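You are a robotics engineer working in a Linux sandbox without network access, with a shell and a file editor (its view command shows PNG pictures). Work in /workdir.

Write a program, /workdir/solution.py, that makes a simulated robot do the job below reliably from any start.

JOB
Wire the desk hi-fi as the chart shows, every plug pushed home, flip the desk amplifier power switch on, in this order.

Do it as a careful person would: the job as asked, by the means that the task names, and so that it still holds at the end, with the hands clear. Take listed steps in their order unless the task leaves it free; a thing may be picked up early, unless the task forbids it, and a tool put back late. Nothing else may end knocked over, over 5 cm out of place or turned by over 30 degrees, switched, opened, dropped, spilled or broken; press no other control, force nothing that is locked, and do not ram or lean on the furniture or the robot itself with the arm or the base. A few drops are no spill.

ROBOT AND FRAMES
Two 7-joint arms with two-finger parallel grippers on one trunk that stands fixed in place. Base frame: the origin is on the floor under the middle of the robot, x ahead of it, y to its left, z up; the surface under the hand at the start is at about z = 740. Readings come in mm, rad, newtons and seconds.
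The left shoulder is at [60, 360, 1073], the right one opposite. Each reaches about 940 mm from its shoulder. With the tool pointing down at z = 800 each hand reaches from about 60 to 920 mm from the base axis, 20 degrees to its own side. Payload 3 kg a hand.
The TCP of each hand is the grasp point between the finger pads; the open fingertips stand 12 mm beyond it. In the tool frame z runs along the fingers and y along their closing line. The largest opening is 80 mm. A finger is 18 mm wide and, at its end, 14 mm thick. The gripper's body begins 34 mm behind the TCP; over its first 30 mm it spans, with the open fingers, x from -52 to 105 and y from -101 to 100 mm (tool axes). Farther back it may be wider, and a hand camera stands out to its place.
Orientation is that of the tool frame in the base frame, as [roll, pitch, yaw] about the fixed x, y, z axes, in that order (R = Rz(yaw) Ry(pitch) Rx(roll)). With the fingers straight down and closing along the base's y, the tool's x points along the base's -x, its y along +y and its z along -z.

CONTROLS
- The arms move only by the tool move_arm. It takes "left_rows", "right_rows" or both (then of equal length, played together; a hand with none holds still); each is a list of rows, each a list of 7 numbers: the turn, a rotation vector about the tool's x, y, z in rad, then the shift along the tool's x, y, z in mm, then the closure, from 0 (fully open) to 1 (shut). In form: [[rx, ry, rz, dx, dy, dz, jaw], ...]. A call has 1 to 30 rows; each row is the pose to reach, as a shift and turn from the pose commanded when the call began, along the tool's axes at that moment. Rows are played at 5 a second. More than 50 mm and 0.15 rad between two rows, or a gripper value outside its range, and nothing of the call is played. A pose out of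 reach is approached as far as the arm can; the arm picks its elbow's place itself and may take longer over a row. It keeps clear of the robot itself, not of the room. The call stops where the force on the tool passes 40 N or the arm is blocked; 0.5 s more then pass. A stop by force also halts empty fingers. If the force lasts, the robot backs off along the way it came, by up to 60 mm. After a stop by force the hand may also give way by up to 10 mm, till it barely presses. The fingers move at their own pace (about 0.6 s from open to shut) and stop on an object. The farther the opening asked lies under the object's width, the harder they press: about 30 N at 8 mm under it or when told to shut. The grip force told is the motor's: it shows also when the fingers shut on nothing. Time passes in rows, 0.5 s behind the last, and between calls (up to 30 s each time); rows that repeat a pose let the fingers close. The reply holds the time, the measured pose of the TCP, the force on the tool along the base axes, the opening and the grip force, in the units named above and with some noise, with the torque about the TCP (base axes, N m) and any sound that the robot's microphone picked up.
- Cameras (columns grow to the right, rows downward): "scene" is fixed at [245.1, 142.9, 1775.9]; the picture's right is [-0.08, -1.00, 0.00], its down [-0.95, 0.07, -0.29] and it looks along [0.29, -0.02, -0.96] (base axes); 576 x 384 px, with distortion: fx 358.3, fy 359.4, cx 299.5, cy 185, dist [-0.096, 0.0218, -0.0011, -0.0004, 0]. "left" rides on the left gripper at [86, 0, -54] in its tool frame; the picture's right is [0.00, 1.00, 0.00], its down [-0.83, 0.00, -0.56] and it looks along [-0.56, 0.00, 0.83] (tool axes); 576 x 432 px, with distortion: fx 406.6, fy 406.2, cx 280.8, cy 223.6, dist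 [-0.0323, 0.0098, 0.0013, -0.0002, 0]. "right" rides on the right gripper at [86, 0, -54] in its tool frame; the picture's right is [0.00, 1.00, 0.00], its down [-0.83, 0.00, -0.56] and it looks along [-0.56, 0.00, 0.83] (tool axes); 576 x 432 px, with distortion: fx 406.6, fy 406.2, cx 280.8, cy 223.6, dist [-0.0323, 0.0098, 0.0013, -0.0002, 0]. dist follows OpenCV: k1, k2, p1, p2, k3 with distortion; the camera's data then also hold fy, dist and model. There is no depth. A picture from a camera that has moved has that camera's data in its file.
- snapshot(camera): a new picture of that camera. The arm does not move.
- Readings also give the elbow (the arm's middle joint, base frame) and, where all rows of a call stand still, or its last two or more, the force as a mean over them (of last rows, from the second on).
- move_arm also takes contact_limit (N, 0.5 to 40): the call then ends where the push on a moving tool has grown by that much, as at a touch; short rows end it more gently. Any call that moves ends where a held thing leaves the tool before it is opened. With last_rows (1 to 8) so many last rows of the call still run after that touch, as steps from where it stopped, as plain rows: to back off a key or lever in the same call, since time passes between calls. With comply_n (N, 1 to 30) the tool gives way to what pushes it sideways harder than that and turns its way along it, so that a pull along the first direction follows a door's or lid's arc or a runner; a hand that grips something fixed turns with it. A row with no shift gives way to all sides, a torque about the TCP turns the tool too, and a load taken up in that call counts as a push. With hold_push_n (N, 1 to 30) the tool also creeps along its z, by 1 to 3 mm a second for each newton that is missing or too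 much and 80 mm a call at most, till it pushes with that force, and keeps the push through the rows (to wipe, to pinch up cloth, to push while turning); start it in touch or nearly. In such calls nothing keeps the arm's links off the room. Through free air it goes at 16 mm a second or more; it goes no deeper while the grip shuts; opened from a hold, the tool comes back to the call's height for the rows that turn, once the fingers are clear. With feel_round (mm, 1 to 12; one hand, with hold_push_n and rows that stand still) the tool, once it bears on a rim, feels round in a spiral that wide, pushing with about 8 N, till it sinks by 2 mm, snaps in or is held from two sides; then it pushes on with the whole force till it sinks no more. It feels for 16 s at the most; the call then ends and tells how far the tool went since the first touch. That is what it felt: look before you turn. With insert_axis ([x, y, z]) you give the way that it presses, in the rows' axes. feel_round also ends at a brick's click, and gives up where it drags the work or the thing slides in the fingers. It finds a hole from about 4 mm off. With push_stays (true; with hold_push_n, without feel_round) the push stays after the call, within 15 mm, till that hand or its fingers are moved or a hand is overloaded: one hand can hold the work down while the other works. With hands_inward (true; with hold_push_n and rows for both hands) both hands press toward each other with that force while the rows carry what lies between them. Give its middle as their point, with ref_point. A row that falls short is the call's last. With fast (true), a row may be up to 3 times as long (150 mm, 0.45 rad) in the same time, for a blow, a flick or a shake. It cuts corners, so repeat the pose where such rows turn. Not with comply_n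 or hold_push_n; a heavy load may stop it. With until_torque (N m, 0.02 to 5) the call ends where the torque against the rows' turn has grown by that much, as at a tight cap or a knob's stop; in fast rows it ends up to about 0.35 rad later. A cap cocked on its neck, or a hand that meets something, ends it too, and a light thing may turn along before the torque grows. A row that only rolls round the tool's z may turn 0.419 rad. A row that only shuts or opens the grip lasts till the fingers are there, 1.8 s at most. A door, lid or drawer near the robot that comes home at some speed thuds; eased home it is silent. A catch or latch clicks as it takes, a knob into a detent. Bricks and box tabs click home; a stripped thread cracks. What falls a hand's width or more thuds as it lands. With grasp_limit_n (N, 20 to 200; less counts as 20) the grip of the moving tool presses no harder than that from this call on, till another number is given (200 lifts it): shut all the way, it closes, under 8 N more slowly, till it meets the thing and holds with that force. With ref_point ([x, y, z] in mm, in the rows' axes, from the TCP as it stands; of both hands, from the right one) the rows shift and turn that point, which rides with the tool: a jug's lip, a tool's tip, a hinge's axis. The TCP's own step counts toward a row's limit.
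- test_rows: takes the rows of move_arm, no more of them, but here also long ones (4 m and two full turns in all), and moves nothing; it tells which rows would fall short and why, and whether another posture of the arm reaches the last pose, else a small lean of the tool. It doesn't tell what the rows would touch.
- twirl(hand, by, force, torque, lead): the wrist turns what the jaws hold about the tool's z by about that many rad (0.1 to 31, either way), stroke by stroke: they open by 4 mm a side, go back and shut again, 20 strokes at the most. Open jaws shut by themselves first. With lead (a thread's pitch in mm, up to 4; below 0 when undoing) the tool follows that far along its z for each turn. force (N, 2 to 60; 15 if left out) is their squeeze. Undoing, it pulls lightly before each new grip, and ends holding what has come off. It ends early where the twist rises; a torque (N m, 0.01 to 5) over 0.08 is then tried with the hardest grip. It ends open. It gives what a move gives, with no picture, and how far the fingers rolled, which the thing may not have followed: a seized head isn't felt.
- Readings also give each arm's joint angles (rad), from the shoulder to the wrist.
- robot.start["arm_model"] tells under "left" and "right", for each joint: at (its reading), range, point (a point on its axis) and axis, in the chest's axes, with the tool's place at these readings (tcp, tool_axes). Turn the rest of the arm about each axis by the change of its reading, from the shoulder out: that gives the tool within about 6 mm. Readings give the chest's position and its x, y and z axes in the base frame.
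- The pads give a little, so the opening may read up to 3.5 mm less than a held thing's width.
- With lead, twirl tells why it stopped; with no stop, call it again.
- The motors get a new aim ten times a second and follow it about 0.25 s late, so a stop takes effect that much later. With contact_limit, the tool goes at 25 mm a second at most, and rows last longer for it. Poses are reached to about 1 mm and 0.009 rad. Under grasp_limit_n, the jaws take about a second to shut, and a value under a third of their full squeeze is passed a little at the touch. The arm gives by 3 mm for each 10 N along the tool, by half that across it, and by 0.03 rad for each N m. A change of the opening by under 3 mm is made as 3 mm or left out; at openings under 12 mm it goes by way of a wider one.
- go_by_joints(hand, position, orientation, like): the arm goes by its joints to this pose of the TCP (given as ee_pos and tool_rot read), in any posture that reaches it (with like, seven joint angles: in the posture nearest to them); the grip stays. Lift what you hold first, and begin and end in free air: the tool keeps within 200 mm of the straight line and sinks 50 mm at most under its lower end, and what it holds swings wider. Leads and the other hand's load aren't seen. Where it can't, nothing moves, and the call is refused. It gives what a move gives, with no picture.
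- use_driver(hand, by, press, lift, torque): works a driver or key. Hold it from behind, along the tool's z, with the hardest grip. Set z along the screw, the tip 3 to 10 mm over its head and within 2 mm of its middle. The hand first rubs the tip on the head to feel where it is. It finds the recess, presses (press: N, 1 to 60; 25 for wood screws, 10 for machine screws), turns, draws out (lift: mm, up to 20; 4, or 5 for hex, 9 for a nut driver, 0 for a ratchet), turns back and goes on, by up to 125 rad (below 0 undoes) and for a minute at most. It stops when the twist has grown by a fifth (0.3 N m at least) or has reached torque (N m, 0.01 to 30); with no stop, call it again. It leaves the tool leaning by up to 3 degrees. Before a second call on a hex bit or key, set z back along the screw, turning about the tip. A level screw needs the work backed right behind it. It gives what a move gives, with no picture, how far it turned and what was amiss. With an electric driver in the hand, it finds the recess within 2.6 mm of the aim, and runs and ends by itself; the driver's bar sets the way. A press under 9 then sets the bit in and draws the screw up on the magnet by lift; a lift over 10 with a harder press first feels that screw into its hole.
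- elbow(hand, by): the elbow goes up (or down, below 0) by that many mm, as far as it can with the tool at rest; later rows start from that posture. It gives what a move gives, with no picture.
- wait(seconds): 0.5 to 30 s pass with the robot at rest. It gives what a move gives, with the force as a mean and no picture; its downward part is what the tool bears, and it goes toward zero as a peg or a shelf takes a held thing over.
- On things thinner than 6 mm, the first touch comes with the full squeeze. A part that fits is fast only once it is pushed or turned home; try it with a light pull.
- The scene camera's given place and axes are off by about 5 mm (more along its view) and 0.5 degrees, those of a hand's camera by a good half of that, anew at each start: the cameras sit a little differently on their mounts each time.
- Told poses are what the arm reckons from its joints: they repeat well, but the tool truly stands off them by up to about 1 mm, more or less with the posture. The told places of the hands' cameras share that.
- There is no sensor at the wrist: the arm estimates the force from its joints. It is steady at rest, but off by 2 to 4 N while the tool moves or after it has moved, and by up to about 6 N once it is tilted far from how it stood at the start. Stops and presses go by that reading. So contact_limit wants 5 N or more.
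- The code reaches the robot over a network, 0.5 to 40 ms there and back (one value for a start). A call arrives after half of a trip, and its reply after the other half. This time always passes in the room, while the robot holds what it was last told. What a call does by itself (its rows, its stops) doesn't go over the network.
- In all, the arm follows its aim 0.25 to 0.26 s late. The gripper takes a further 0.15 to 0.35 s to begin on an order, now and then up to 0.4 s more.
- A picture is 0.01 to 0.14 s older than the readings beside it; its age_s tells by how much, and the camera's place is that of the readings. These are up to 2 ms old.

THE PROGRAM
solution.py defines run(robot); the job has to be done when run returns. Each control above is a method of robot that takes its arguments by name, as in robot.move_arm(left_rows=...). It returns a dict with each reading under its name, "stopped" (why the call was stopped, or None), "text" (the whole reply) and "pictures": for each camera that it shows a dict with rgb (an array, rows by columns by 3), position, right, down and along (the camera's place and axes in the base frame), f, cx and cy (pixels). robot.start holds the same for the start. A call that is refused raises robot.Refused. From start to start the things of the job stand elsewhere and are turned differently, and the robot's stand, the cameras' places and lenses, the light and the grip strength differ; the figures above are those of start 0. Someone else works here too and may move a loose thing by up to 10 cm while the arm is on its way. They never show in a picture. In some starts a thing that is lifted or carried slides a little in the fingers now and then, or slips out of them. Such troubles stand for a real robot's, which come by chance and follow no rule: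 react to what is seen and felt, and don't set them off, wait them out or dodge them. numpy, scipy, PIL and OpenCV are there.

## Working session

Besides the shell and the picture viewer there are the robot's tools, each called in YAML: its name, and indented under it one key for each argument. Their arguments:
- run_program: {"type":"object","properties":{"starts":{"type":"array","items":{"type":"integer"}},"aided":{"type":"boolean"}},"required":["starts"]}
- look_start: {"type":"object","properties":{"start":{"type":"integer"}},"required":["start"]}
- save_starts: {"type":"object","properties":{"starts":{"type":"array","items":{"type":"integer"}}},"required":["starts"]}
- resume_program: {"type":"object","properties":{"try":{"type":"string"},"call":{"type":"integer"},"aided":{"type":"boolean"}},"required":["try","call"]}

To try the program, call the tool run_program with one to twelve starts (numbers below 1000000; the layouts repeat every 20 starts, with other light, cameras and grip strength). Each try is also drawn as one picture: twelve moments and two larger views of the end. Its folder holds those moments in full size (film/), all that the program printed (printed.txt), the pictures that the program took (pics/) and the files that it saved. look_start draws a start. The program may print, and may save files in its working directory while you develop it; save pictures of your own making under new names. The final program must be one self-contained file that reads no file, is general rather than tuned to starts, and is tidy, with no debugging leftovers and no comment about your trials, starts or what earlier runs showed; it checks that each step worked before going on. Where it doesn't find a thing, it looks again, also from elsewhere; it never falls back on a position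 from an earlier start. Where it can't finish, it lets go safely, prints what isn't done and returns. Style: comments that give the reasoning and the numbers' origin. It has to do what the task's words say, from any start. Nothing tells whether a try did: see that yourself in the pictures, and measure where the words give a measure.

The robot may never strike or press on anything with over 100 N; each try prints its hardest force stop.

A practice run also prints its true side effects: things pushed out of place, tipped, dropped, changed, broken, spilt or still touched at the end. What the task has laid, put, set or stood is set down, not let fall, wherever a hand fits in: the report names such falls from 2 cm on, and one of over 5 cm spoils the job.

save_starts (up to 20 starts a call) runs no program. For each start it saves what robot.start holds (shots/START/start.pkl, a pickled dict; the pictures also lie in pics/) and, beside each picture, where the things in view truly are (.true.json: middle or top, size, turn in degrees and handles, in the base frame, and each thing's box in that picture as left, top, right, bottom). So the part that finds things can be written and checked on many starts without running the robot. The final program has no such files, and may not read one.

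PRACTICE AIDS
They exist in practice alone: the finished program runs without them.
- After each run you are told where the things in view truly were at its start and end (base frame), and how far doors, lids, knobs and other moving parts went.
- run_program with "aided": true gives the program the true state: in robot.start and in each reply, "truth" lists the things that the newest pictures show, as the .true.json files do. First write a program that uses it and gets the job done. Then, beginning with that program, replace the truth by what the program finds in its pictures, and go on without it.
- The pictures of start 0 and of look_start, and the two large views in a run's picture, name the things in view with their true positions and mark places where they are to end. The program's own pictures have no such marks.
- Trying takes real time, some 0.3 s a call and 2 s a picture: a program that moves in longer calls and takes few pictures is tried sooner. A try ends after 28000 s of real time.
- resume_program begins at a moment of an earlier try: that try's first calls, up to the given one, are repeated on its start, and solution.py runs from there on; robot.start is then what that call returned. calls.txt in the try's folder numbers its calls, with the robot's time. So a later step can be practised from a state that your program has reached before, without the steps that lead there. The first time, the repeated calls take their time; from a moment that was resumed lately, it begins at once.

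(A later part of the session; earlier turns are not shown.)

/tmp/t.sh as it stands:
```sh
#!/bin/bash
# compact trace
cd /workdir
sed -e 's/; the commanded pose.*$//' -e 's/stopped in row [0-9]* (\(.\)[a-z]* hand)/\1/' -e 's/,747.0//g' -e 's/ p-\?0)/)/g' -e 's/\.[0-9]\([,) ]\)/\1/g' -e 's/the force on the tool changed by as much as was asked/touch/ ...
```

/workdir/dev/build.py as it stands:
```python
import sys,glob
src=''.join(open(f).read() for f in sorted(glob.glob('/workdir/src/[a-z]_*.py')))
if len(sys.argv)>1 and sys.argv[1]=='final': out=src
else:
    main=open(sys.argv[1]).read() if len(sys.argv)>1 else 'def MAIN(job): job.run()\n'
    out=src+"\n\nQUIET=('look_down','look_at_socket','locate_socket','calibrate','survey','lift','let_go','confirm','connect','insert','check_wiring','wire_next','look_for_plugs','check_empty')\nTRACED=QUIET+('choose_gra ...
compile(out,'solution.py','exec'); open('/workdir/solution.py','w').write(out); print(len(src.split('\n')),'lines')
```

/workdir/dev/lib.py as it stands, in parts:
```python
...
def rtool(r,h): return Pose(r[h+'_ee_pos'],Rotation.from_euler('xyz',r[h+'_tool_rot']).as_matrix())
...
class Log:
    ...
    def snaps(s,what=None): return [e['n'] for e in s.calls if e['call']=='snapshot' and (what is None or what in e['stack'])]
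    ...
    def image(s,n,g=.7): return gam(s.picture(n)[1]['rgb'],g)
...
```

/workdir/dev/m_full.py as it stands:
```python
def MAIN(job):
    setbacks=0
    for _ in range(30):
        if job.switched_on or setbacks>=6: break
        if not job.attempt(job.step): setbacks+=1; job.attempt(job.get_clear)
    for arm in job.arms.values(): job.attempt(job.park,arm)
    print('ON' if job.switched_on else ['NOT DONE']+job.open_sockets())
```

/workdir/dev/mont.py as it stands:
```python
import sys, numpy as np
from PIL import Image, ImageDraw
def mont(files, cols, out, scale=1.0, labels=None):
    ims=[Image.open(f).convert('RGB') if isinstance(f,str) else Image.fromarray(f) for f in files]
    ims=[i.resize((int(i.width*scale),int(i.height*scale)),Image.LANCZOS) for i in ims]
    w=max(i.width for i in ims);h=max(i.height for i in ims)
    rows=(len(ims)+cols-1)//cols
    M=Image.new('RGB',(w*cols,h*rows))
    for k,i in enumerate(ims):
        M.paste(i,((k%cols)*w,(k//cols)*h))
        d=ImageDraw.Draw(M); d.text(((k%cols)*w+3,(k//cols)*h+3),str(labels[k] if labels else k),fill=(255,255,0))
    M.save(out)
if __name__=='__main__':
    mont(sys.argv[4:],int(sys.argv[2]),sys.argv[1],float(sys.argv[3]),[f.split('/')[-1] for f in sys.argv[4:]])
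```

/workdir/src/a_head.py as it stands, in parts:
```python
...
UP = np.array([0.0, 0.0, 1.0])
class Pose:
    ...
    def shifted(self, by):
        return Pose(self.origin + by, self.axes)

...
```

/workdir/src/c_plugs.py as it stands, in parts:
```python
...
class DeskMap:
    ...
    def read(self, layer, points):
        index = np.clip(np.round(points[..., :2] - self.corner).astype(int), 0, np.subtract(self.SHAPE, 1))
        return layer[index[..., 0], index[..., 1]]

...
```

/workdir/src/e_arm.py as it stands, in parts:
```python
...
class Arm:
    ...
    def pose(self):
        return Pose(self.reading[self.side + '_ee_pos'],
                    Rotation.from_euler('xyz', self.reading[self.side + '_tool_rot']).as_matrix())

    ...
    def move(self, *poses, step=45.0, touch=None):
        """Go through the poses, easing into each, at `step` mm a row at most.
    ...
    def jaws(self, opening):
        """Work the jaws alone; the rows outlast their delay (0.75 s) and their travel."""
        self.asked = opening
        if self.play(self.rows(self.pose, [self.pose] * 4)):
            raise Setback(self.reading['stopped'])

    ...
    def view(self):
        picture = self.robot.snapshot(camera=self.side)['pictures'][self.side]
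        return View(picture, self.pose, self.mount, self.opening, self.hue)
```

run_program:
  starts: [16,36,28,34,25,35,38,27,23,20,21,33]
  aided: true

```text
start 16: the program ran to its end; ended at 600 s after 396 calls; force stops 0; side effects: none; picture: runs/021_start16/film.png
truly, at the start (base frame, mm): orange digital lead middle [436.0, 424.0, 743.0]; orange phono plug middle [519.0, 472.0, 747.0], turned -92.0 degrees; orange phono plug middle [516.0, 372.0, 747.0], turned -92.0 degrees; white signal lead middle [445.0, 231.0, 744.0]; white phono plug middle [499.0, 307.0, 747.0], turned -65.0 degrees; white phono plug middle [538.0, 227.0, 747.0], turned -62.0 degrees; red signal lead middle [485.0, 160.0, 745.0]; red phono plug middle [577.0, 178.0, 747.0], turned -108.0 degrees; red phono plug middle [549.0, 92.0, 747.0], turned -108.0 degrees; blue speaker lead middle [403.0, 286.0, 743.0]; blue banana plug middle [569.0, 557.0, 747.0], turned -94.0 degrees; blue banana plug middle [528.0, -6.0, 747.0], turned -94.0 degrees; green speaker lead middle [442.0, -162.0, 743.0]; green banana plug middle [552.0, -127.0, 747.0], turned -104.0 degrees; green banana plug middle [524.0, -244.0, 747.0], turned -104.0 degrees; desk amplifier power switch middle [671.0, -73.0, 820.0], turned to -0.0 degrees (shut 0.0, open 36.0)
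truly, at the end (base frame, mm): orange digital lead middle [547.0, 309.0, 766.0]; orange phono plug middle [624.0, 355.0, 776.0], turned -89.0 degrees; orange phono plug middle [633.0, 272.0, 776.0], turned -89.0 degrees; white signal lead middle [552.0, 171.0, 758.0]; white phono plug middle [634.0, 226.0, 776.0], turned -90.0 degrees; white phono plug middle [627.0, 116.0, 775.0], turned -89.0 degrees; red signal lead middle [551.0, 131.0, 763.0]; red phono plug middle [633.0, 184.0, 775.0], turned -89.0 degrees; red phono plug middle [628.0, 74.0, 775.0], turned -89.0 degrees; blue speaker lead middle [458.0, 270.0, 750.0]; blue banana plug middle [625.0, 538.0, 776.0], turned -77.0 degrees; blue banana plug middle [635.0, 6.0, 776.0], turned -89.0 degrees; green speaker lead middle [532.0, -142.0, 763.0]; green banana plug middle [636.0, -69.0, 776.0], turned -89.0 degrees; green banana plug middle [619.0, -216.0, 776.0], turned -86.0 degrees; desk amplifier power switch middle [678.0, -73.0, 820.0], turned to 36.0 degrees (shut 0.0, open 36.0)
truly, parts that move: desk amplifier power switch turns from 0 (shut) to 36 (open) degrees: -0 at the start, -0 to 36 on the way, 36 at the end
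ON
calls 396 robot time 599.6 real 812

start 36: the program ran to its end; ended at 640 s after 474 calls; force stops 4, the hardest at 59 N; side effects: set dac tipped; set dac was pushed out of place; picture: runs/021_start36/film.png
truly, at the start (base frame, mm): orange digital lead middle [436.0, 424.0, 743.0]; orange phono plug middle [516.0, 372.0, 747.0], turned -92.0 degrees; white signal lead middle [445.0, 231.0, 744.0]; white phono plug middle [499.0, 307.0, 747.0], turned -65.0 degrees; white phono plug middle [538.0, 227.0, 747.0], turned -62.0 degrees; red signal lead middle [485.0, 160.0, 745.0]; red phono plug middle [577.0, 178.0, 747.0], turned -108.0 degrees; red phono plug middle [549.0, 92.0, 747.0], turned -108.0 degrees; blue speaker lead middle [403.0, 286.0, 743.0]; blue banana plug middle [569.0, 557.0, 747.0], turned -94.0 degrees; blue banana plug middle [528.0, -6.0, 747.0], turned -94.0 degrees; green speaker lead middle [442.0, -162.0, 743.0]; green banana plug middle [552.0, -127.0, 747.0], turned -104.0 degrees; green banana plug middle [524.0, -244.0, 747.0], turned -104.0 degrees; desk amplifier power switch middle [671.0, -73.0, 820.0], turned to -0.0 degrees (shut 0.0, open 36.0); right desk speaker middle [706.0, -208.0, 835.0], turned -85.0 degrees
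truly, at the end (base frame, mm): orange digital lead middle [490.0, 373.0, 850.0]; orange phono plug middle [614.0, 372.0, 777.0], turned -95.0 degrees; orange phono plug middle [425.0, 341.0, 906.0], turned -90.0 degrees; white signal lead middle [448.0, 236.0, 889.0]; white phono plug middle [432.0, 293.0, 906.0], turned -74.0 degrees; white phono plug middle [481.0, 238.0, 764.0], turned -65.0 degrees; red signal lead middle [477.0, 188.0, 828.0]; red phono plug middle [540.0, 216.0, 815.0], turned 152.0 degrees; red phono plug middle [484.0, 181.0, 775.0], turned -96.0 degrees; blue speaker lead middle [388.0, 306.0, 732.0]; blue banana plug middle [625.0, 538.0, 776.0], turned -76.0 degrees; blue banana plug middle [483.0, 113.0, 776.0], turned -96.0 degrees; green speaker lead middle [498.0, -95.0, 772.0]; green banana plug middle [475.0, 38.0, 776.0], turned -95.0 degrees; green banana plug middle [619.0, -216.0, 776.0], turned -86.0 degrees; desk converter middle [454.0, 302.0, 815.0], turned -81.0 degrees
truly, parts that move: desk amplifier power switch turns from 0 (shut) to 36 (open) degrees: -0 at the start, -0 to -0 on the way, -0 at the end
Setback: the blue plug is not in the left speaker
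Setback: stopped in row 4 (left hand): the held thing left the tool; the commanded pose is now the measured one
Setback: no plug can be got at
Setback: stopped in row 7 (left hand): the force on the tool passed its limit at 50 N (the readings are from after the stop); the commanded pose is now the measured one
Setback: stopped in row 6 (left hand): the force on the tool passed its limit at 44 N (the readings are from after the stop); the commanded pose is now the measured one
Setback: stopped in row 10 (left hand): the force on the tool passed its limit at 40 N (the readings are from after the stop); the commanded pose is now the measured one
Setback: stopped in row 13 (left hand): the force on the tool passed its limit at 59 N (the readings are from after the stop); the commanded pose is now the measured one
['NOT DONE', ('white', 'amplifier')]
calls 474 robot time 640.0 real 990

start 28: the program ran to its end; ended at 581 s after 398 calls; force stops 0; side effects: none; picture: runs/021_start28/film.png
truly, at the start (base frame, mm): orange digital lead middle [446.0, 155.0, 743.0]; orange phono plug middle [514.0, 221.0, 747.0], turned -77.0 degrees; orange phono plug middle [536.0, 124.0, 747.0], turned -77.0 degrees; white signal lead middle [501.0, -15.0, 744.0]; white phono plug middle [595.0, -10.0, 747.0], turned -115.0 degrees; white phono plug middle [556.0, -92.0, 747.0], turned -116.0 degrees; red signal lead middle [539.0, -100.0, 743.0]; red phono plug middle [621.0, -55.0, 747.0], turned -90.0 degrees; red phono plug middle [621.0, -145.0, 747.0], turned -90.0 degrees; blue speaker lead middle [407.0, 46.0, 693.0]; blue banana plug middle [549.0, -230.0, 747.0], turned -97.0 degrees; green speaker lead middle [533.0, -317.0, 743.0]; green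 banana plug middle [628.0, -251.0, 747.0], turned -86.0 degrees; green banana plug middle [636.0, -370.0, 747.0], turned -86.0 degrees; desk amplifier power switch middle [699.0, -272.0, 820.0], turned to -0.0 degrees (shut 0.0, open 36.0); right desk speaker middle [763.0, -396.0, 835.0], turned -91.0 degrees
truly, at the end (base frame, mm): orange digital lead middle [602.0, 116.0, 767.0]; orange phono plug middle [683.0, 161.0, 776.0], turned -91.0 degrees; orange phono plug middle [684.0, 72.0, 776.0], turned -90.0 degrees; white signal lead middle [592.0, -23.0, 764.0]; white phono plug middle [684.0, 26.0, 776.0], turned -90.0 degrees; white phono plug middle [659.0, -82.0, 776.0], turned -91.0 degrees; red signal lead middle [591.0, -65.0, 764.0]; red phono plug middle [684.0, -16.0, 776.0], turned -90.0 degrees; red phono plug middle [658.0, -124.0, 775.0], turned -91.0 degrees; blue speaker lead middle [499.0, 77.0, 750.0]; blue banana plug middle [674.0, 352.0, 776.0], turned -81.0 degrees; blue banana plug middle [664.0, -192.0, 776.0], turned -90.0 degrees; green speaker lead middle [573.0, -334.0, 763.0]; green banana plug middle [663.0, -267.0, 776.0], turned -91.0 degrees; green banana plug middle [676.0, -395.0, 776.0], turned -90.0 degrees; desk amplifier power switch middle [705.0, -272.0, 820.0], turned to 36.0 degrees (shut 0.0, open 36.0)
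truly, parts that move: desk amplifier power switch turns from 0 (shut) to 36 (open) degrees: -0 at the start, -0 to 36 on the way, 36 at the end
ON
calls 398 robot time 581.4 real 790

start 34: the program ran to its end; ended at 606 s after 401 calls; force stops 0; side effects: none; picture: runs/021_start34/film.png
truly, at the start (base frame, mm): orange digital lead middle [553.0, 367.0, 743.0]; orange phono plug middle [639.0, 408.0, 747.0], turned -96.0 degrees; orange phono plug middle [629.0, 309.0, 747.0], turned -96.0 degrees; white signal lead middle [576.0, 192.0, 743.0]; white phono plug middle [664.0, 225.0, 747.0], turned -98.0 degrees; white phono plug middle [652.0, 136.0, 747.0], turned -98.0 degrees; red signal lead middle [531.0, 11.0, 743.0]; red phono plug middle [613.0, 56.0, 747.0], turned -90.0 degrees; red phono plug middle [614.0, -34.0, 747.0], turned -90.0 degrees; blue speaker lead middle [461.0, 183.0, 696.0]; blue banana plug middle [579.0, 474.0, 747.0], turned -79.0 degrees; blue banana plug middle [611.0, -89.0, 747.0], turned -96.0 degrees; green speaker lead middle [545.0, -245.0, 743.0]; green banana plug middle [616.0, -154.0, 747.0], turned -69.0 degrees; green banana plug middle [659.0, -266.0, 747.0], turned -69.0 degrees; desk amplifier power switch middle [751.0, -130.0, 820.0], turned to -0.0 degrees (shut 0.0, open 36.0)
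truly, at the end (base frame, mm): orange digital lead middle [652.0, 265.0, 766.0]; orange phono plug middle [733.0, 310.0, 776.0], turned -90.0 degrees; orange phono plug middle [733.0, 222.0, 776.0], turned -89.0 degrees; white signal lead middle [649.0, 122.0, 764.0]; white phono plug middle [733.0, 176.0, 776.0], turned -90.0 degrees; white phono plug middle [725.0, 63.0, 775.0], turned -94.0 degrees; red signal lead middle [650.0, 78.0, 758.0]; red phono plug middle [734.0, 134.0, 775.0], turned -91.0 degrees; red phono plug middle [722.0, 20.0, 775.0], turned -94.0 degrees; blue speaker lead middle [549.0, 226.0, 750.0]; blue banana plug middle [712.0, 498.0, 776.0], turned -91.0 degrees; blue banana plug middle [722.0, -48.0, 776.0], turned -94.0 degrees; green speaker lead middle [622.0, -190.0, 763.0]; green banana plug middle [716.0, -122.0, 776.0], turned -95.0 degrees; green banana plug middle [719.0, -272.0, 776.0], turned -98.0 degrees
truly, parts that move: desk amplifier power switch turns from 0 (shut) to 36 (open) degrees: -0 at the start, -0 to 36 on the way, 36 at the end
ON
calls 401 robot time 605.8 real 835

start 25: the program ran to its end; ended at 647 s after 438 calls; force stops 0; side effects: none; picture: runs/021_start25/film.png
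truly, at the start (base frame, mm): orange digital lead middle [390.0, 345.0, 743.0]; orange phono plug middle [484.0, 365.0, 747.0], turned -108.0 degrees; orange phono plug middle [453.0, 278.0, 747.0], turned -103.0 degrees; white signal lead middle [482.0, 219.0, 743.0]; white phono plug middle [558.0, 275.0, 747.0], turned -82.0 degrees; white phono plug middle [570.0, 186.0, 747.0], turned -82.0 degrees; red signal lead middle [481.0, 42.0, 743.0]; red phono plug middle [575.0, 46.0, 747.0], turned -116.0 degrees; red phono plug middle [536.0, -35.0, 747.0], turned -116.0 degrees; blue speaker lead middle [367.0, 179.0, 701.0]; blue banana plug middle [522.0, 448.0, 747.0], turned -84.0 degrees; blue banana plug middle [487.0, -115.0, 747.0], turned -102.0 degrees; green speaker lead middle [433.0, -241.0, 743.0]; green banana plug middle [525.0, -171.0, 747.0], turned -84.0 degrees; green banana plug middle [538.0, -290.0, 747.0], turned -84.0 degrees; desk amplifier power switch middle [657.0, -123.0, 820.0], turned to -0.0 degrees (shut 0.0, open 36.0)
truly, at the end (base frame, mm): orange digital lead middle [546.0, 269.0, 767.0]; white signal lead middle [547.0, 125.0, 764.0]; white phono plug middle [625.0, 68.0, 776.0], turned -92.0 degrees; red signal lead middle [546.0, 85.0, 763.0]; red phono plug middle [630.0, 136.0, 775.0], turned -92.0 degrees; red phono plug middle [623.0, 26.0, 776.0], turned -92.0 degrees; blue speaker lead middle [461.0, 223.0, 750.0]; blue banana plug middle [628.0, 503.0, 776.0], turned -90.0 degrees; blue banana plug middle [624.0, -42.0, 776.0], turned -92.0 degrees; green speaker lead middle [525.0, -183.0, 763.0]; green banana plug middle [621.0, -117.0, 776.0], turned -92.0 degrees; green banana plug middle [622.0, -257.0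, 776.0], turned -97.0 degrees; desk amplifier power switch middle [664.0, -123.0, 820.0], turned to 36.0 degrees (shut 0.0, open 36.0); right desk speaker middle [709.0, -265.0, 835.0], turned -95.0 degrees; left desk speaker middle [715.0, 503.0, 835.0], turned -90.0 degrees; desk disc player middle [714.0, 350.0, 774.0], turned -92.0 degrees
truly, parts that move: desk amplifier power switch turns from 0 (shut) to 36 (open) degrees: -0 at the start, -0 to 36 on the way, 36 at the end
ON
calls 438 robot time 647.4 real 894

start 35: the program ran to its end; ended at 696 s after 439 calls; force stops 0; side effects: none; picture: runs/021_start35/film.png
truly, at the start (base frame, mm): orange digital lead middle [390.0, 198.0, 743.0]; orange phono plug middle [432.0, 284.0, 747.0], turned -58.0 degrees; orange phono plug middle [485.0, 199.0, 747.0], turned -58.0 degrees; white signal lead middle [478.0, 99.0, 743.0]; white phono plug middle [566.0, 131.0, 747.0], turned -98.0 degrees; white phono plug middle [553.0, 42.0, 747.0], turned -98.0 degrees; red signal lead middle [485.0, -32.0, 743.0]; red phono plug middle [575.0, -4.0, 747.0], turned -101.0 degrees; red phono plug middle [557.0, -92.0, 747.0], turned -101.0 degrees; blue speaker lead middle [336.0, 163.0, 687.0]; blue banana plug middle [483.0, 435.0, 747.0], turned -87.0 degrees; blue banana plug middle [446.0, -128.0, 747.0], turned -100.0 degrees; green speaker lead middle [459.0, -284.0, 743.0]; green banana plug middle [522.0, -188.0, 747.0], turned -65.0 degrees; green banana plug middle [573.0, -296.0, 747.0], turned -65.0 degrees; desk amplifier power switch middle [652.0, -128.0, 820.0], turned to -0.0 degrees (shut 0.0, open 36.0)
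truly, at the end (base frame, mm): orange digital lead middle [550.0, 261.0, 763.0]; orange phono plug middle [632.0, 310.0, 775.0], turned -91.0 degrees; orange phono plug middle [629.0, 209.0, 775.0], turned -87.0 degrees; white signal lead middle [543.0, 120.0, 758.0]; white phono plug middle [631.0, 164.0, 775.0], turned -89.0 degrees; white phono plug middle [612.0, 61.0, 776.0], turned -89.0 degrees; red signal lead middle [542.0, 75.0, 763.0]; red phono plug middle [632.0, 122.0, 776.0], turned -88.0 degrees; red phono plug middle [613.0, 19.0, 776.0], turned -89.0 degrees; blue speaker lead middle [461.0, 222.0, 750.0]; blue banana plug middle [637.0, 495.0, 776.0], turned -89.0 degrees; blue banana plug middle [618.0, -48.0, 776.0], turned -90.0 degrees; green speaker lead middle [526.0, -180.0, 762.0]; green banana plug middle [618.0, -123.0, 776.0], turned -90.0 degrees; green banana plug middle [630.0, -242.0, 776.0], turned -99.0 degrees; desk amplifier power switch middle [660.0, -129.0, 820.0], turned to 36.0 degrees (shut 0.0, open 36.0)
truly, parts that move: desk amplifier power switch turns from 0 (shut) to 36 (open) degrees: -0 at the start, -0 to 36 on the way, 36 at the end
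Setback: stopped in row 4 (right hand): the held thing left the tool; the commanded pose is now the measured one
ON
calls 439 robot time 696.1 real 979

start 38: the program ran to its end; ended at 664 s after 449 calls; force stops 0; side effects: none; picture: runs/021_start38/film.png
truly, at the start (base frame, mm): orange digital lead middle [604.0, 248.0, 743.0]; orange phono plug middle [686.0, 297.0, 747.0], turned -91.0 degrees; orange phono plug middle [685.0, 197.0, 747.0], turned -91.0 degrees; white signal lead middle [537.0, 203.0, 744.0]; white phono plug middle [622.0, 242.0, 747.0], turned -94.0 degrees; white phono plug middle [617.0, 152.0, 747.0], turned -95.0 degrees; red signal lead middle [539.0, 64.0, 743.0]; red phono plug middle [629.0, 91.0, 747.0], turned -102.0 degrees; red phono plug middle [610.0, 3.0, 747.0], turned -102.0 degrees; blue speaker lead middle [440.0, 222.0, 670.0]; blue banana plug middle [589.0, 471.0, 747.0], turned -92.0 degrees; blue banana plug middle [487.0, -125.0, 747.0], turned -146.0 degrees; green speaker lead middle [534.0, -233.0, 743.0]; green banana plug middle [628.0, -166.0, 747.0], turned -86.0 degrees; green banana plug middle [637.0, -286.0, 747.0], turned -86.0 degrees; desk amplifier power switch middle [753.0, -132.0, 820.0], turned to -0.0 degrees (shut 0.0, open 36.0)
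truly, at the end (base frame, mm): orange digital lead middle [650.0, 268.0, 766.0]; orange phono plug middle [732.0, 311.0, 776.0], turned -91.0 degrees; orange phono plug middle [731.0, 224.0, 776.0], turned -91.0 degrees; white signal lead middle [651.0, 126.0, 761.0]; white phono plug middle [732.0, 178.0, 775.0], turned -90.0 degrees; white phono plug middle [726.0, 61.0, 775.0], turned -94.0 degrees; red signal lead middle [648.0, 80.0, 762.0]; red phono plug middle [732.0, 136.0, 775.0], turned -90.0 degrees; red phono plug middle [724.0, 19.0, 776.0], turned -94.0 degrees; blue speaker lead middle [564.0, 222.0, 750.0]; blue banana plug middle [737.0, 496.0, 776.0], turned -92.0 degrees; blue banana plug middle [722.0, -49.0, 776.0], turned -94.0 degrees; green speaker lead middle [632.0, -194.0, 763.0]; green banana plug middle [719.0, -124.0, 776.0], turned -94.0 degrees; green banana plug middle [737.0, -260.0, 776.0], turned -89.0 degrees
truly, parts that move: desk amplifier power switch turns from 0 (shut) to 36 (open) degrees: -0 at the start, -0 to 36 on the way, 36 at the end
ON
calls 449 robot time 663.5 real 882

start 27: the program ran to its end; ended at 793 s after 543 calls; force stops 0; side effects: none; picture: runs/021_start27/film.png
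truly, at the start (base frame, mm): orange digital lead middle [416.0, 124.0, 743.0]; orange phono plug middle [490.0, 185.0, 747.0], turned -82.0 degrees; orange phono plug middle [504.0, 86.0, 747.0], turned -82.0 degrees; white signal lead middle [499.0, 156.0, 743.0]; white phono plug middle [589.0, 183.0, 747.0], turned -102.0 degrees; white phono plug middle [571.0, 95.0, 747.0], turned -101.0 degrees; red signal lead middle [488.0, -53.0, 743.0]; red phono plug middle [572.0, -11.0, 747.0], turned -92.0 degrees; red phono plug middle [568.0, -101.0, 747.0], turned -92.0 degrees; blue speaker lead middle [390.0, 111.0, 742.0]; blue banana plug middle [507.0, 407.0, 747.0], turned -84.0 degrees; blue banana plug middle [564.0, -155.0, 747.0], turned -84.0 degrees; green speaker lead middle [411.0, -264.0, 743.0]; green banana plug middle [512.0, -208.0, 747.0], turned -93.0 degrees; green banana plug middle [507.0, -328.0, 747.0], turned -92.0 degrees; desk amplifier power switch middle [673.0, -225.0, 820.0], turned to -0.0 degrees (shut 0.0, open 36.0)
truly, at the end (base frame, mm): orange digital lead middle [553.0, 166.0, 767.0]; orange phono plug middle [634.0, 123.0, 776.0], turned -90.0 degrees; white signal lead middle [554.0, 22.0, 763.0]; white phono plug middle [634.0, 77.0, 776.0], turned -89.0 degrees; white phono plug middle [633.0, -35.0, 776.0], turned -90.0 degrees; red signal lead middle [556.0, -23.0, 758.0]; red phono plug middle [634.0, 35.0, 776.0], turned -90.0 degrees; red phono plug middle [632.0, -77.0, 775.0], turned -91.0 degrees; blue speaker lead middle [455.0, 113.0, 750.0]; blue banana plug middle [612.0, 392.0, 776.0], turned -85.0 degrees; blue banana plug middle [637.0, -145.0, 776.0], turned -90.0 degrees; green speaker lead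 middle [532.0, -285.0, 763.0]; green banana plug middle [637.0, -220.0, 776.0], turned -91.0 degrees; green banana plug middle [619.0, -363.0, 776.0], turned -94.0 degrees; desk amplifier power switch middle [679.0, -225.0, 820.0], turned to 36.0 degrees (shut 0.0, open 36.0); left desk speaker middle [699.0, 401.0, 835.0], turned -84.0 degrees
truly, parts that move: desk amplifier power switch turns from 0 (shut) to 36 (open) degrees: -0 at the start, -0 to 36 on the way, 36 at the end
Setback: stopped in row 4 (right hand): the held thing left the tool; the commanded pose is now the measured one
Setback: the orange plug does not show where it was
ON
calls 543 robot time 792.6 real 1062

start 23: the program ran to its end; ended at 644 s after 416 calls; force stops 0; side effects: none; picture: runs/021_start23/film.png
truly, at the start (base frame, mm): orange digital lead middle [500.0, 200.0, 743.0]; orange phono plug middle [585.0, 242.0, 747.0], turned -95.0 degrees; orange phono plug middle [576.0, 143.0, 747.0], turned -95.0 degrees; white signal lead middle [455.0, -66.0, 745.0]; white phono plug middle [524.0, -6.0, 747.0], turned -79.0 degrees; white phono plug middle [548.0, -92.0, 747.0], turned -79.0 degrees; red signal lead middle [440.0, -66.0, 743.0]; red phono plug middle [534.0, -55.0, 747.0], turned -110.0 degrees; red phono plug middle [499.0, -138.0, 747.0], turned -112.0 degrees; blue speaker lead middle [434.0, 85.0, 744.0]; blue banana plug middle [575.0, 374.0, 747.0], turned -88.0 degrees; blue banana plug middle [594.0, -191.0, 747.0], turned -89.0 degrees; green speaker lead middle [393.0, -333.0, 743.0]; green banana plug middle [485.0, -264.0, 747.0], turned -85.0 degrees; green banana plug middle [496.0, -383.0, 747.0], turned -85.0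 degrees; desk amplifier power switch middle [666.0, -273.0, 820.0], turned to -0.0 degrees (shut 0.0, open 36.0)
truly, at the end (base frame, mm): orange digital lead middle [547.0, 110.0, 767.0]; orange phono plug middle [622.0, 157.0, 776.0], turned -88.0 degrees; orange phono plug middle [634.0, 74.0, 776.0], turned -89.0 degrees; white signal lead middle [551.0, -24.0, 764.0]; white phono plug middle [634.0, 28.0, 775.0], turned -89.0 degrees; white phono plug middle [629.0, -83.0, 775.0], turned -91.0 degrees; red signal lead middle [551.0, -68.0, 762.0]; red phono plug middle [633.0, -14.0, 776.0], turned -91.0 degrees; red phono plug middle [628.0, -125.0, 776.0], turned -91.0 degrees; blue speaker lead middle [473.0, 78.0, 750.0]; blue banana plug middle [625.0, 352.0, 776.0], turned -90.0 degrees; blue banana plug middle [632.0, -193.0, 776.0], turned -91.0 degrees; green speaker lead middle [528.0, -334.0, 763.0]; green banana plug middle [631.0, -268.0, 776.0], turned -91.0 degrees; green banana plug middle [617.0, -411.0, 776.0], turned -95.0 degrees; desk amplifier power switch middle [672.0, -273.0, 820.0], turned to 36.0 degrees (shut 0.0, open 36.0)
truly, parts that move: desk amplifier power switch turns from 0 (shut) to 36 (open) degrees: -0 at the start, -0 to 36 on the way, 36 at the end
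ON
calls 416 robot time 643.7 real 879

start 20: the program ran to its end; ended at 846 s after 547 calls; force stops 0; side effects: none; picture: runs/021_start20/film.png
truly, at the start (base frame, mm): orange digital lead middle [509.0, 333.0, 743.0]; orange phono plug middle [567.0, 409.0, 747.0], turned -69.0 degrees; orange phono plug middle [603.0, 316.0, 747.0], turned -69.0 degrees; white signal lead middle [495.0, 145.0, 743.0]; white phono plug middle [535.0, 230.0, 747.0], turned -53.0 degrees; white phono plug middle [589.0, 158.0, 747.0], turned -53.0 degrees; red signal lead middle [493.0, -67.0, 743.0]; red phono plug middle [536.0, 17.0, 747.0], turned -55.0 degrees; red phono plug middle [587.0, -57.0, 747.0], turned -55.0 degrees; blue speaker lead middle [328.0, 194.0, 684.0]; blue banana plug middle [471.0, 465.0, 747.0], turned -89.0 degrees; blue banana plug middle [436.0, -98.0, 747.0], turned -98.0 degrees; green speaker lead middle [435.0, -172.0, 743.0]; green banana plug middle [544.0, -120.0, 747.0], turned -100.0 degrees; green banana plug middle [523.0, -238.0, 747.0], turned -100.0 degrees; desk amplifier power switch middle [673.0, -125.0, 820.0], turned to -0.0 degrees (shut 0.0, open 36.0)
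truly, at the end (base frame, mm): orange digital lead middle [551.0, 265.0, 766.0]; orange phono plug middle [632.0, 310.0, 776.0], turned -90.0 degrees; orange phono plug middle [634.0, 222.0, 776.0], turned -90.0 degrees; white signal lead middle [553.0, 120.0, 762.0]; white phono plug middle [634.0, 176.0, 775.0], turned -90.0 degrees; white phono plug middle [633.0, 65.0, 775.0], turned -91.0 degrees; red signal lead middle [552.0, 80.0, 764.0]; red phono plug middle [633.0, 134.0, 776.0], turned -90.0 degrees; red phono plug middle [633.0, 23.0, 775.0], turned -90.0 degrees; blue speaker lead middle [439.0, 232.0, 747.0]; blue banana plug middle [503.0, 559.0, 762.0], turned -68.0 degrees; blue banana plug middle [637.0, -44.0, 776.0], turned -91.0 degrees; green speaker lead middle [540.0, -201.0, 763.0]; green banana plug middle [638.0, -120.0, 776.0], turned -90.0 degrees; green banana plug middle [633.0, -267.0, 776.0], turned -90.0 degrees; desk amplifier power switch middle [673.0, -125.0, 820.0], turned to -0.0 degrees (shut 0.0, open 36.0)
truly, parts that move: desk amplifier power switch turns from 0 (shut) to 36 (open) degrees: -0 at the start, -0 to -0 on the way, -0 at the end
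Setback: stopped in row 4 (right hand): the held thing left the tool; the commanded pose is now the measured one
Setback: the blue plug has turned in the fingers
Setback: the blue plug does not show where it was
Setback: the blue plug does not show where it was
Setback: the blue plug does not show where it was
Setback: the fingers did not close squarely on the blue plug
['NOT DONE', ('blue', 'left speaker')]
calls 547 robot time 845.6 real 1165

start 21: the program ran to its end; ended at 678 s after 464 calls; force stops 0; side effects: none; picture: runs/021_start21/film.png
truly, at the start (base frame, mm): orange digital lead middle [432.0, 355.0, 743.0]; orange phono plug middle [486.0, 433.0, 747.0], turned -66.0 degrees; orange phono plug middle [527.0, 342.0, 747.0], turned -66.0 degrees; white signal lead middle [352.0, 282.0, 743.0]; white phono plug middle [445.0, 283.0, 747.0], turned -118.0 degrees; white phono plug middle [403.0, 204.0, 747.0], turned -118.0 degrees; red signal lead middle [433.0, 95.0, 743.0]; red phono plug middle [500.0, 161.0, 747.0], turned -74.0 degrees; red phono plug middle [525.0, 75.0, 747.0], turned -74.0 degrees; blue speaker lead middle [319.0, 279.0, 701.0]; blue banana plug middle [469.0, 551.0, 747.0], turned -84.0 degrees; blue banana plug middle [443.0, -12.0, 747.0], turned -101.0 degrees; green speaker lead middle [351.0, -170.0, 743.0]; green banana plug middle [436.0, -92.0, 747.0], turned -79.0 degrees; green banana plug middle [459.0, -210.0, 747.0], turned -79.0 degrees; right desk speaker middle [659.0, -210.0, 835.0], turned -86.0 degrees
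truly, at the end (base frame, mm): orange digital lead middle [499.0, 319.0, 766.0]; orange phono plug middle [584.0, 360.0, 776.0], turned -90.0 degrees; orange phono plug middle [577.0, 274.0, 776.0], turned -91.0 degrees; white signal lead middle [497.0, 176.0, 767.0]; white phono plug middle [574.0, 228.0, 775.0], turned -92.0 degrees; white phono plug middle [581.0, 118.0, 776.0], turned -97.0 degrees; red signal lead middle [495.0, 134.0, 763.0]; red phono plug middle [574.0, 186.0, 775.0], turned -91.0 degrees; red phono plug middle [577.0, 75.0, 775.0], turned -96.0 degrees; blue speaker lead middle [404.0, 277.0, 750.0]; blue banana plug middle [571.0, 553.0, 776.0], turned -88.0 degrees; blue banana plug middle [576.0, 8.0, 776.0], turned -97.0 degrees; green speaker lead middle [476.0, -141.0, 763.0]; green banana plug middle [568.0, -67.0, 776.0], turned -96.0 degrees; green banana plug middle [573.0, -215.0, 776.0], turned -86.0 degrees; desk amplifier power switch middle [609.0, -77.0, 820.0], turned to 36.0 degrees (shut 0.0, open 36.0)
truly, parts that move: desk amplifier power switch turns from 0 (shut) to 36 (open) degrees: -0 at the start, -0 to 36 on the way, 36 at the end
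ON
calls 464 robot time 678.3 real 922

start 33: the program ran to its end; ended at 611 s after 420 calls; force stops 0; side effects: none; picture: runs/021_start33/film.png
truly, at the start (base frame, mm): orange digital lead middle [562.0, 190.0, 743.0]; orange phono plug middle [635.0, 252.0, 747.0], turned -81.0 degrees; orange phono plug middle [650.0, 153.0, 747.0], turned -81.0 degrees; white signal lead middle [655.0, 56.0, 743.0]; white phono plug middle [744.0, 86.0, 747.0], turned -100.0 degrees; white phono plug middle [729.0, -3.0, 747.0], turned -99.0 degrees; red signal lead middle [599.0, -13.0, 745.0]; red phono plug middle [682.0, 32.0, 747.0], turned -90.0 degrees; red phono plug middle [681.0, -58.0, 747.0], turned -91.0 degrees; blue speaker lead middle [527.0, 101.0, 736.0]; blue banana plug middle [623.0, 404.0, 747.0], turned -80.0 degrees; blue banana plug middle [720.0, -153.0, 747.0], turned -80.0 degrees; green speaker lead middle [631.0, -261.0, 743.0]; green banana plug middle [738.0, -218.0, 747.0], turned -99.0 degrees; green banana plug middle [718.0, -337.0, 747.0], turned -99.0 degrees; desk amplifier power switch middle [823.0, -183.0, 820.0], turned to -0.0 degrees (shut 0.0, open 36.0)
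truly, at the end (base frame, mm): orange digital lead middle [701.0, 217.0, 765.0]; orange phono plug middle [783.0, 261.0, 776.0], turned -91.0 degrees; orange phono plug middle [782.0, 172.0, 776.0], turned -89.0 degrees; white signal lead middle [703.0, 66.0, 760.0]; white phono plug middle [783.0, 126.0, 776.0], turned -90.0 degrees; white phono plug middle [780.0, 7.0, 775.0], turned -90.0 degrees; red signal lead middle [703.0, 23.0, 763.0]; red phono plug middle [783.0, 84.0, 776.0], turned -90.0 degrees; red phono plug middle [781.0, -35.0, 775.0], turned -90.0 degrees; blue speaker lead middle [635.0, 166.0, 750.0]; blue banana plug middle [787.0, 445.0, 776.0], turned -88.0 degrees; blue banana plug middle [786.0, -104.0, 776.0], turned -89.0 degrees; green speaker lead middle [690.0, -244.0, 763.0]; green banana plug middle [788.0, -179.0, 776.0], turned -89.0 degrees; green banana plug middle [787.0, -310.0, 776.0], turned -92.0 degrees; desk amplifier power switch middle [830.0, -183.0, 820.0], turned to 36.0 degrees (shut 0.0, open 36.0)
truly, parts that move: desk amplifier power switch turns from 0 (shut) to 36 (open) degrees: -0 at the start, -0 to 36 on the way, 36 at the end
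ON
calls 420 robot time 611.0 real 838
```

```bash
cd /workdir && rm -rf /tmp/src_021 && cp -r src /tmp/src_021; /tmp/t.sh 021_start36; echo; /tmp/t.sh 021_start20 | tail -14
```

```text
#22 CG blue P(528,-6 h-4) amplifier -> G(c0 (h-4 p27) o48 F) | push [2 6 9 7 10 12 15 18 16 17 2] True | 
#61 CG red P(549,92 h-18) amplifier -> G(c0 (h-18 p22) o30 F) | push [-1 4 9 12 16 18 17 18 3] True | 
#95 CG white P(544,191 h35) amplifier -> G(c66 (h35 p5) o30 loose) | 
#100 CG green P(552,-127 h-14) amplifier -> G(c2 (h-14 p27) o48 F) | push [3 7 9 8 9 13 17 20 18 20 2] True | 
#138 CG white P(544,191 h34) amplifier -> G(c66 (h34 p5) o30 loose) | 
#143 CG green P(528,-242 h-41) right speaker -> G(c7 (h-41 p27) o48 F) | push [0 6 8 11 13 12 3] True | 
#177 CG white P(543,191 h35) amplifier -> G(c66 (h35 p5) o30 loose) | 
#178 CG red P(583,181 h6) converter -> G(c4 (h6 p22) o30 F) | push [0 6 8 9 12 11 2] True | 
#210 CG white P(592,199 h30) amplifier -> G(c74 (h20 p5) o34 loose) | 
#214 CG white P(497,298 h53) converter -> G(c0 (h53 p22) o30 F) | push [0 4 7 11 14 15 14 1] True | 
#247 CG white P(591,198 h35) amplifier -> G(c75 (h15 p5) o38 loose) | 
#251 CG orange P(516,372 h-2) converter -> G(c0 (h-2 p22) o30 F) | push [0 6 8 12 11 15 19 15 3] True | 
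#285 CG orange P(511,428 h63) player -> G(c0 (h63 p22) o30 F) | #305 ['feel_in'] l: it sank and bears again or is held from two sides | push [1 8 13 14 14 2] True | 
#317 CG white P(591,199 h35) amplifier -> G(c75 (h15 p5) o38 loose) | 
#321 CG blue P(569,557 h-4) left speaker -> G(c8 (h-4 p27) o48 F) | #332 press_home blue left speaker P(633,546,775 h13 p-2) 0 -> False | #330 confirm blue left speaker False !! the blue plug is not in the left speaker | #322 check_empty blue left speaker !! the blue plug is not in the left speaker | 
#346 CG white P(591,199 h35) amplifier -> G(c74 (h15 p5) o38 loose) | 
#350 CG blue P(569,557 h-4) left speaker -> G(c8 (h-4 p27) o48 F) | push [1 1 4 7 6 8 11 14 17 15 16 1] True | 
#388 CG white P(591,199 h36) amplifier -> G(c74 (h16 p5) o38 loose) | 
#389 CG white P(591,199 h36) amplifier -> G(c74 (h16 p5) o38 loose) | #401 ['take'] l: the held thing left the tool | #390 take !! l: the held thing left the tool | #402 ['get_clear'] l: touch | #403 ['get_clear'] l: touch | #404 ['get_clear'] l: touch | #407 recover_plugs  -> None | 
#413 CG white P(585,182 h-135) amplifier -> None | 
#413 CG white P(585,182 h-135) amplifier -> None | #413 drag . white P(585,182 h-135) amplifier -> False | 
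#413 CG white P(585,182 h-135) amplifier -> None | #413 drag . white P(585,182 h-135) amplifier -> False | 
#413 CG white P(585,182 h-135) amplifier -> None | #413 drag . white P(585,182 h-135) amplifier -> False | 
#413 CG white P(585,182 h-135) amplifier -> None | #413 drag . white P(585,182 h-135) amplifier -> False | 
#413 CG white P(585,182 h-135) amplifier -> None | #413 drag . white P(585,182 h-135) amplifier -> False | 
#413 CG white P(585,182 h-135) amplifier -> None | #413 drag . white P(585,182 h-135) amplifier -> False | 
#413 CG white P(585,182 h-135) amplifier -> None | #413 drag . white P(585,182 h-135) amplifier -> False | 
#413 CG white P(585,182 h-135) amplifier -> None | #413 drag . white P(585,182 h-135) amplifier -> False | 
#413 CG white P(585,182 h-135) amplifier -> None | #413 drag . white P(585,182 h-135) amplifier -> False | 
#413 CG white P(585,182 h-135) amplifier -> None | #413 drag . white P(585,182 h-135) amplifier -> False | 
#413 CG white P(585,182 h-135) amplifier -> None | #413 drag . white P(585,182 h-135) amplifier -> False | 
#413 CG white P(585,182 h-135) amplifier -> None | #413 drag . white P(585,182 h-135) amplifier -> False | 
#413 CG white P(585,182 h-135) amplifier -> None | #413 drag . white P(585,182 h-135) amplifier -> False | 
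#413 CG white P(585,182 h-135) amplifier -> None | #413 drag . white P(585,182 h-135) amplifier -> False | 
#413 CG white P(585,182 h-135) amplifier -> None | #413 drag . white P(585,182 h-135) amplifier -> False | 
#413 CG white P(585,182 h-135) amplifier -> None | #413 drag . white P(585,182 h-135) amplifier -> False | 
#413 CG white P(585,182 h-135) amplifier -> None | #413 drag . white P(585,182 h-135) amplifier -> False | 
#413 CG white P(585,182 h-135) amplifier -> None | #413 drag . white P(585,182 h-135) amplifier -> False | 
#413 CG white P(585,182 h-135) amplifier -> None | #413 drag . white P(585,182 h-135) amplifier -> False | 
#413 CG white P(585,182 h-135) amplifier -> None | #413 drag . white P(585,182 h-135) amplifier -> False | 
#413 CG white P(585,182 h-135) amplifier -> None | #413 drag . white P(585,182 h-135) amplifier -> False | 
#413 CG white P(585,182 h-135) amplifier -> None | #413 drag . white P(585,182 h-135) amplifier -> False | 
#413 CG white P(585,182 h-135) amplifier -> None | #413 drag . white P(585,182 h-135) amplifier -> False | 
#413 CG white P(585,182 h-135) amplifier -> None | #413 drag . white P(585,182 h-135) amplifier -> False | 
#413 CG white P(585,182 h-135) amplifier -> None | #413 drag . white P(585,182 h-135) amplifier -> False | 
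#413 CG white P(585,182 h-135) amplifier -> None | #413 drag . white P(585,182 h-135) amplifier -> False | 
#413 CG white P(585,182 h-135) amplifier -> None | #413 drag . white P(585,182 h-135) amplifier -> False | 
#413 CG white P(585,182 h-135) amplifier -> None | #413 drag . white P(585,182 h-135) amplifier -> False | #414 ['get_clear'] l: the force on the tool passed its limit at 50 N (the readings are from after the stop) | #416 ['look_down'] None ['heard: thud'] | #417 recover_plugs  -> None | 
#423 CG white P(411,243 h54) amplifier -> G(c88 (h44 p5) o23 loose) | 
#424 CG white P(411,243 h54) amplifier -> G(c88 (h44 p5) o23 loose) | #426 ['take'] l: the force on the tool passed its limit at 44 N (the readings are from after the stop) | #425 take !! l: the force on the tool passed its limit at 44 N (the readings are from after the stop) | 
#430 CG white P(516,307 h95) amplifier -> G(c69 (h95 p5) o30 loose) | 
#431 CG white P(516,307 h95) amplifier -> G(c69 (h95 p5) o30 loose) | #432 drag . white P(516,307 h95) amplifier -> False | #433 ['take'] l: the force on the tool passed its limit at 40 N (the readings are from after the stop) | #432 take !! l: the force on the tool passed its limit at 40 N (the readings are from after the stop) | #437 recover_plugs  -> None | #443 recover_plugs  -> None | #449 recover_plugs  -> None | #455 recover_plugs  -> None | 
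#470 CG white P(449,353 h105) amplifier -> G(c73 (h105 p5) o30 loose cov) | 
#471 CG white P(449,353 h105) amplifier -> G(c73 (h105 p5) o30 loose cov) | #473 ['take'] l: the force on the tool passed its limit at 59 N (the readings are from after the stop) | #472 take !! l: the force on the tool passed its limit at 59 N (the readings are from after the stop) | 

#178 CG green P(542,-119 h-10) amplifier -> G(c63 (h-10 p5) o48 loose) | 
#183 CG red P(535,15 h35) converter -> G(c0 (h35 p22) o30 F) | push [-2 3 7 10 7 1] True | 
#214 CG red P(545,-1 h-45) amplifier -> G(c3 (h-45 p22) o30 F) | push [-2 1 7 9 12 10 0] True | 
#247 CG green P(543,-119 h-10) amplifier -> G(c0 (h-10 p27) o48 F) | push [-1 3 7 10 10 11 2] True | 
#285 CG blue P(435,-98 h-8) amplifier -> G(c10 (h-18 p27) o52 F cov) | #298 ['take'] r: the held thing left the tool | #288 take !! r: the held thing left the tool | 
#307 CG blue P(420,-112 h-29) amplifier -> G(c0 (h-29 p27) o48 F cov) | push [1 5 9 15 20 25 29 5] False | #335 ['feel_in'] r: it sank and bears again or is held from two sides | push [0 5 7 10 14 15 17 3] True | 
#350 CG blue P(470,464 h1) left speaker -> G(c29 (h-9 p24) o50 F) | push [11 12 18 17 16 15 0] False | push [0 4 11 13 12 12 12 13 17 21 28 0] False | #367 feel_in -> False | #391 mh -> None | #396 ['set_down'] l: touch | #393 set_down P(450,466,755 h-9 p24) -> None | 
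#417 CG green P(526,-240 h-28) right speaker -> G(c7 (h-28 p27) o48 F) | push [0 3 8 5 8 11 14 18 21 20 4] True | 
#461 CG blue P(471,452 h90) left speaker -> G(c21 (h90 p27) o48 F) | #464 take !! the blue plug does not show where it was | 
#472 CG blue P(470,439 h-70) left speaker -> G(c8 (h-70 p27) o48 F) | #475 take !! the blue plug does not show where it was | 
#483 CG blue P(470,436 h-65) left speaker -> G(c8 (h-65 p27) o48 F) | 
#484 CG blue P(470,436 h-65) left speaker -> G(c8 (h-65 p27) o48 F) | #494 set_down P(485,518,754 h-8 p5) -> None | #487 drag . blue P(470,436 h-65) left speaker -> True | 
#505 CG blue P(503,554 h83) left speaker -> G(c8 (h83 p27) o48 F) | #508 take !! the blue plug does not show where it was | #516 reach: left hand would fall short: row 2 (row 2: joint 2 7 at its end (1 is at the shoulder); short by 34 mm and 0 | 
#515 CG blue P(504,555 h82) left speaker -> G(c12 (h72 p27) o51 F) | #519 take !! the fingers did not close squarely on the blue plug | 
```

```bash
cd /workdir && python3 - <<'E'
exec(open('/workdir/dev/lib.py').read())
L=Log('021_start36')
for n in range(391,409):
    r=L.calls[n]
    if 'left_ee_pos' in r: print(n,r['call'][:4],r['stack'][-1:],r['left_ee_pos'],round(rtool(r,'left').heading),r['left_opening'],r['left_ft_force'],(r['stopped'] or '')[:30])
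N=[n for n in L.snaps() if 322<=n<=325]+[n for n in L.snaps() if 385<=n<=413]
N=N[:1]+N[-5:]
mont([L.image(k)[::-1,::-1].copy() for k in N],3,'view/a.png',.9,[str(n) for n in N])
E
```

```text
391 move ['take'] [586.2, 196.6, 807.6] 16 39.9 [-1.0, 1.1, 0.2] 
393 move ['take'] [586.2, 196.6, 807.6] 15 36.9 [-0.9, 1.0, 0.3] 
394 move ['take'] [588.0, 197.5, 777.0] 16 36.9 [-0.5, -0.5, 2.7] 
395 move ['take'] [588.6, 197.2, 759.7] 16 36.9 [0.0, -0.1, 5.0] 
396 move ['take'] [588.5, 197.0, 759.3] 16 33.0 [0.4, 0.4, 3.7] 
397 move ['take'] [588.4, 197.1, 759.1] 16 29.1 [0.1, 0.6, 2.8] 
398 move ['take'] [587.9, 197.2, 759.2] 16 25.2 [0.8, 0.6, 3.0] 
399 move ['take'] [588.1, 197.6, 758.9] 16 21.3 [0.9, 0.5, 2.9] 
400 move ['take'] [588.0, 197.4, 759.2] 16 17.4 [1.1, 0.5, 2.6] 
401 move ['take'] [588.9, 197.0, 759.8] 16 12.3 [0.4, 0.6, 1.2] stopped in row 4 (left hand): 
402 move ['get_clear'] [586.4, 197.0, 772.6] 16 12.3 [2.2, 0.8, -1.4] stopped in row 4 (left hand): 
403 move ['get_clear'] [582.7, 197.7, 775.1] 16 12.3 [0.3, 0.9, -3.3] stopped in row 2 (left hand): 
404 move ['get_clear'] [583.3, 196.5, 796.0] 16 12.3 [-1.8, -0.9, -7.1] stopped in row 5 (left hand): 
406 move ['look_down'] [583.9, 198.2, 959.3] 1 80.1 [5.9, -7.1, -32.8] 
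```

View /workdir/view/a.png

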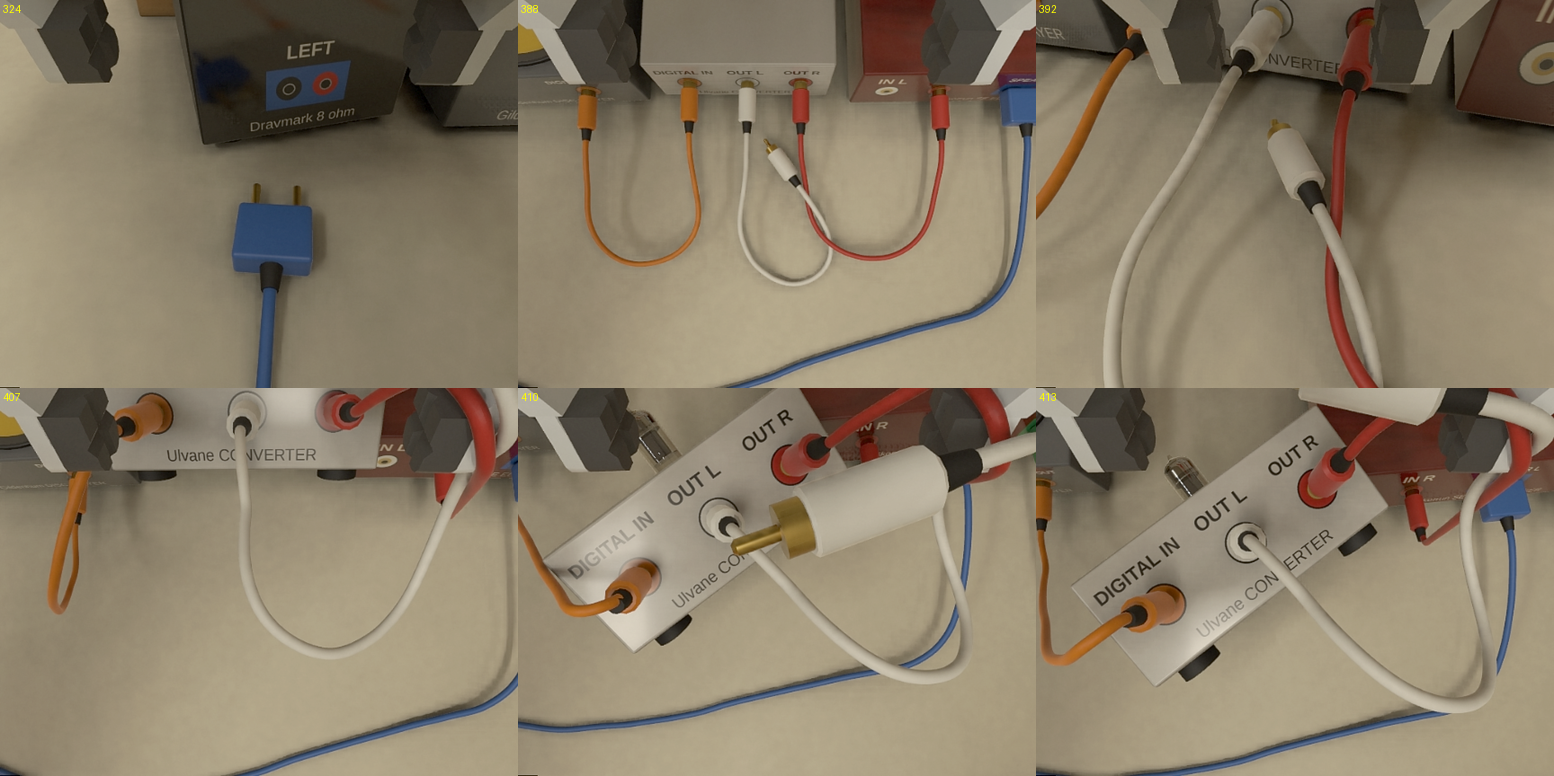

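```bash
cd /workdir && cat > /tmp/m1.py <<'E'
def MAIN(job):
    a=job.arm
    def say(t): print(t,a.pose.origin.round(0),round(a.pose.heading),a.opening,a.force)
    def rise():
        t=a.move(a.pose.shifted(UP*(940-a.pose.origin[2])),step=20,touch=9); say(f'rise {t}'); a.view(); return t
    a.view(); a.jaws(80); say('open'); a.view()
    if not rise(): return
    a.move(a.pose.shifted(UP*(795-a.pose.origin[2])),step=20,touch=15); a.jaws(25); say('down'); a.view()
    if not rise(): return
    a.move(a.pose.shifted(UP*(795-a.pose.origin[2])),step=20,touch=15); a.jaws(0); say('down')
    if not rise(): return
E
python3 dev/resume.py 021_start36 404 /tmp/m1.py
```

```text
1697 lines
```

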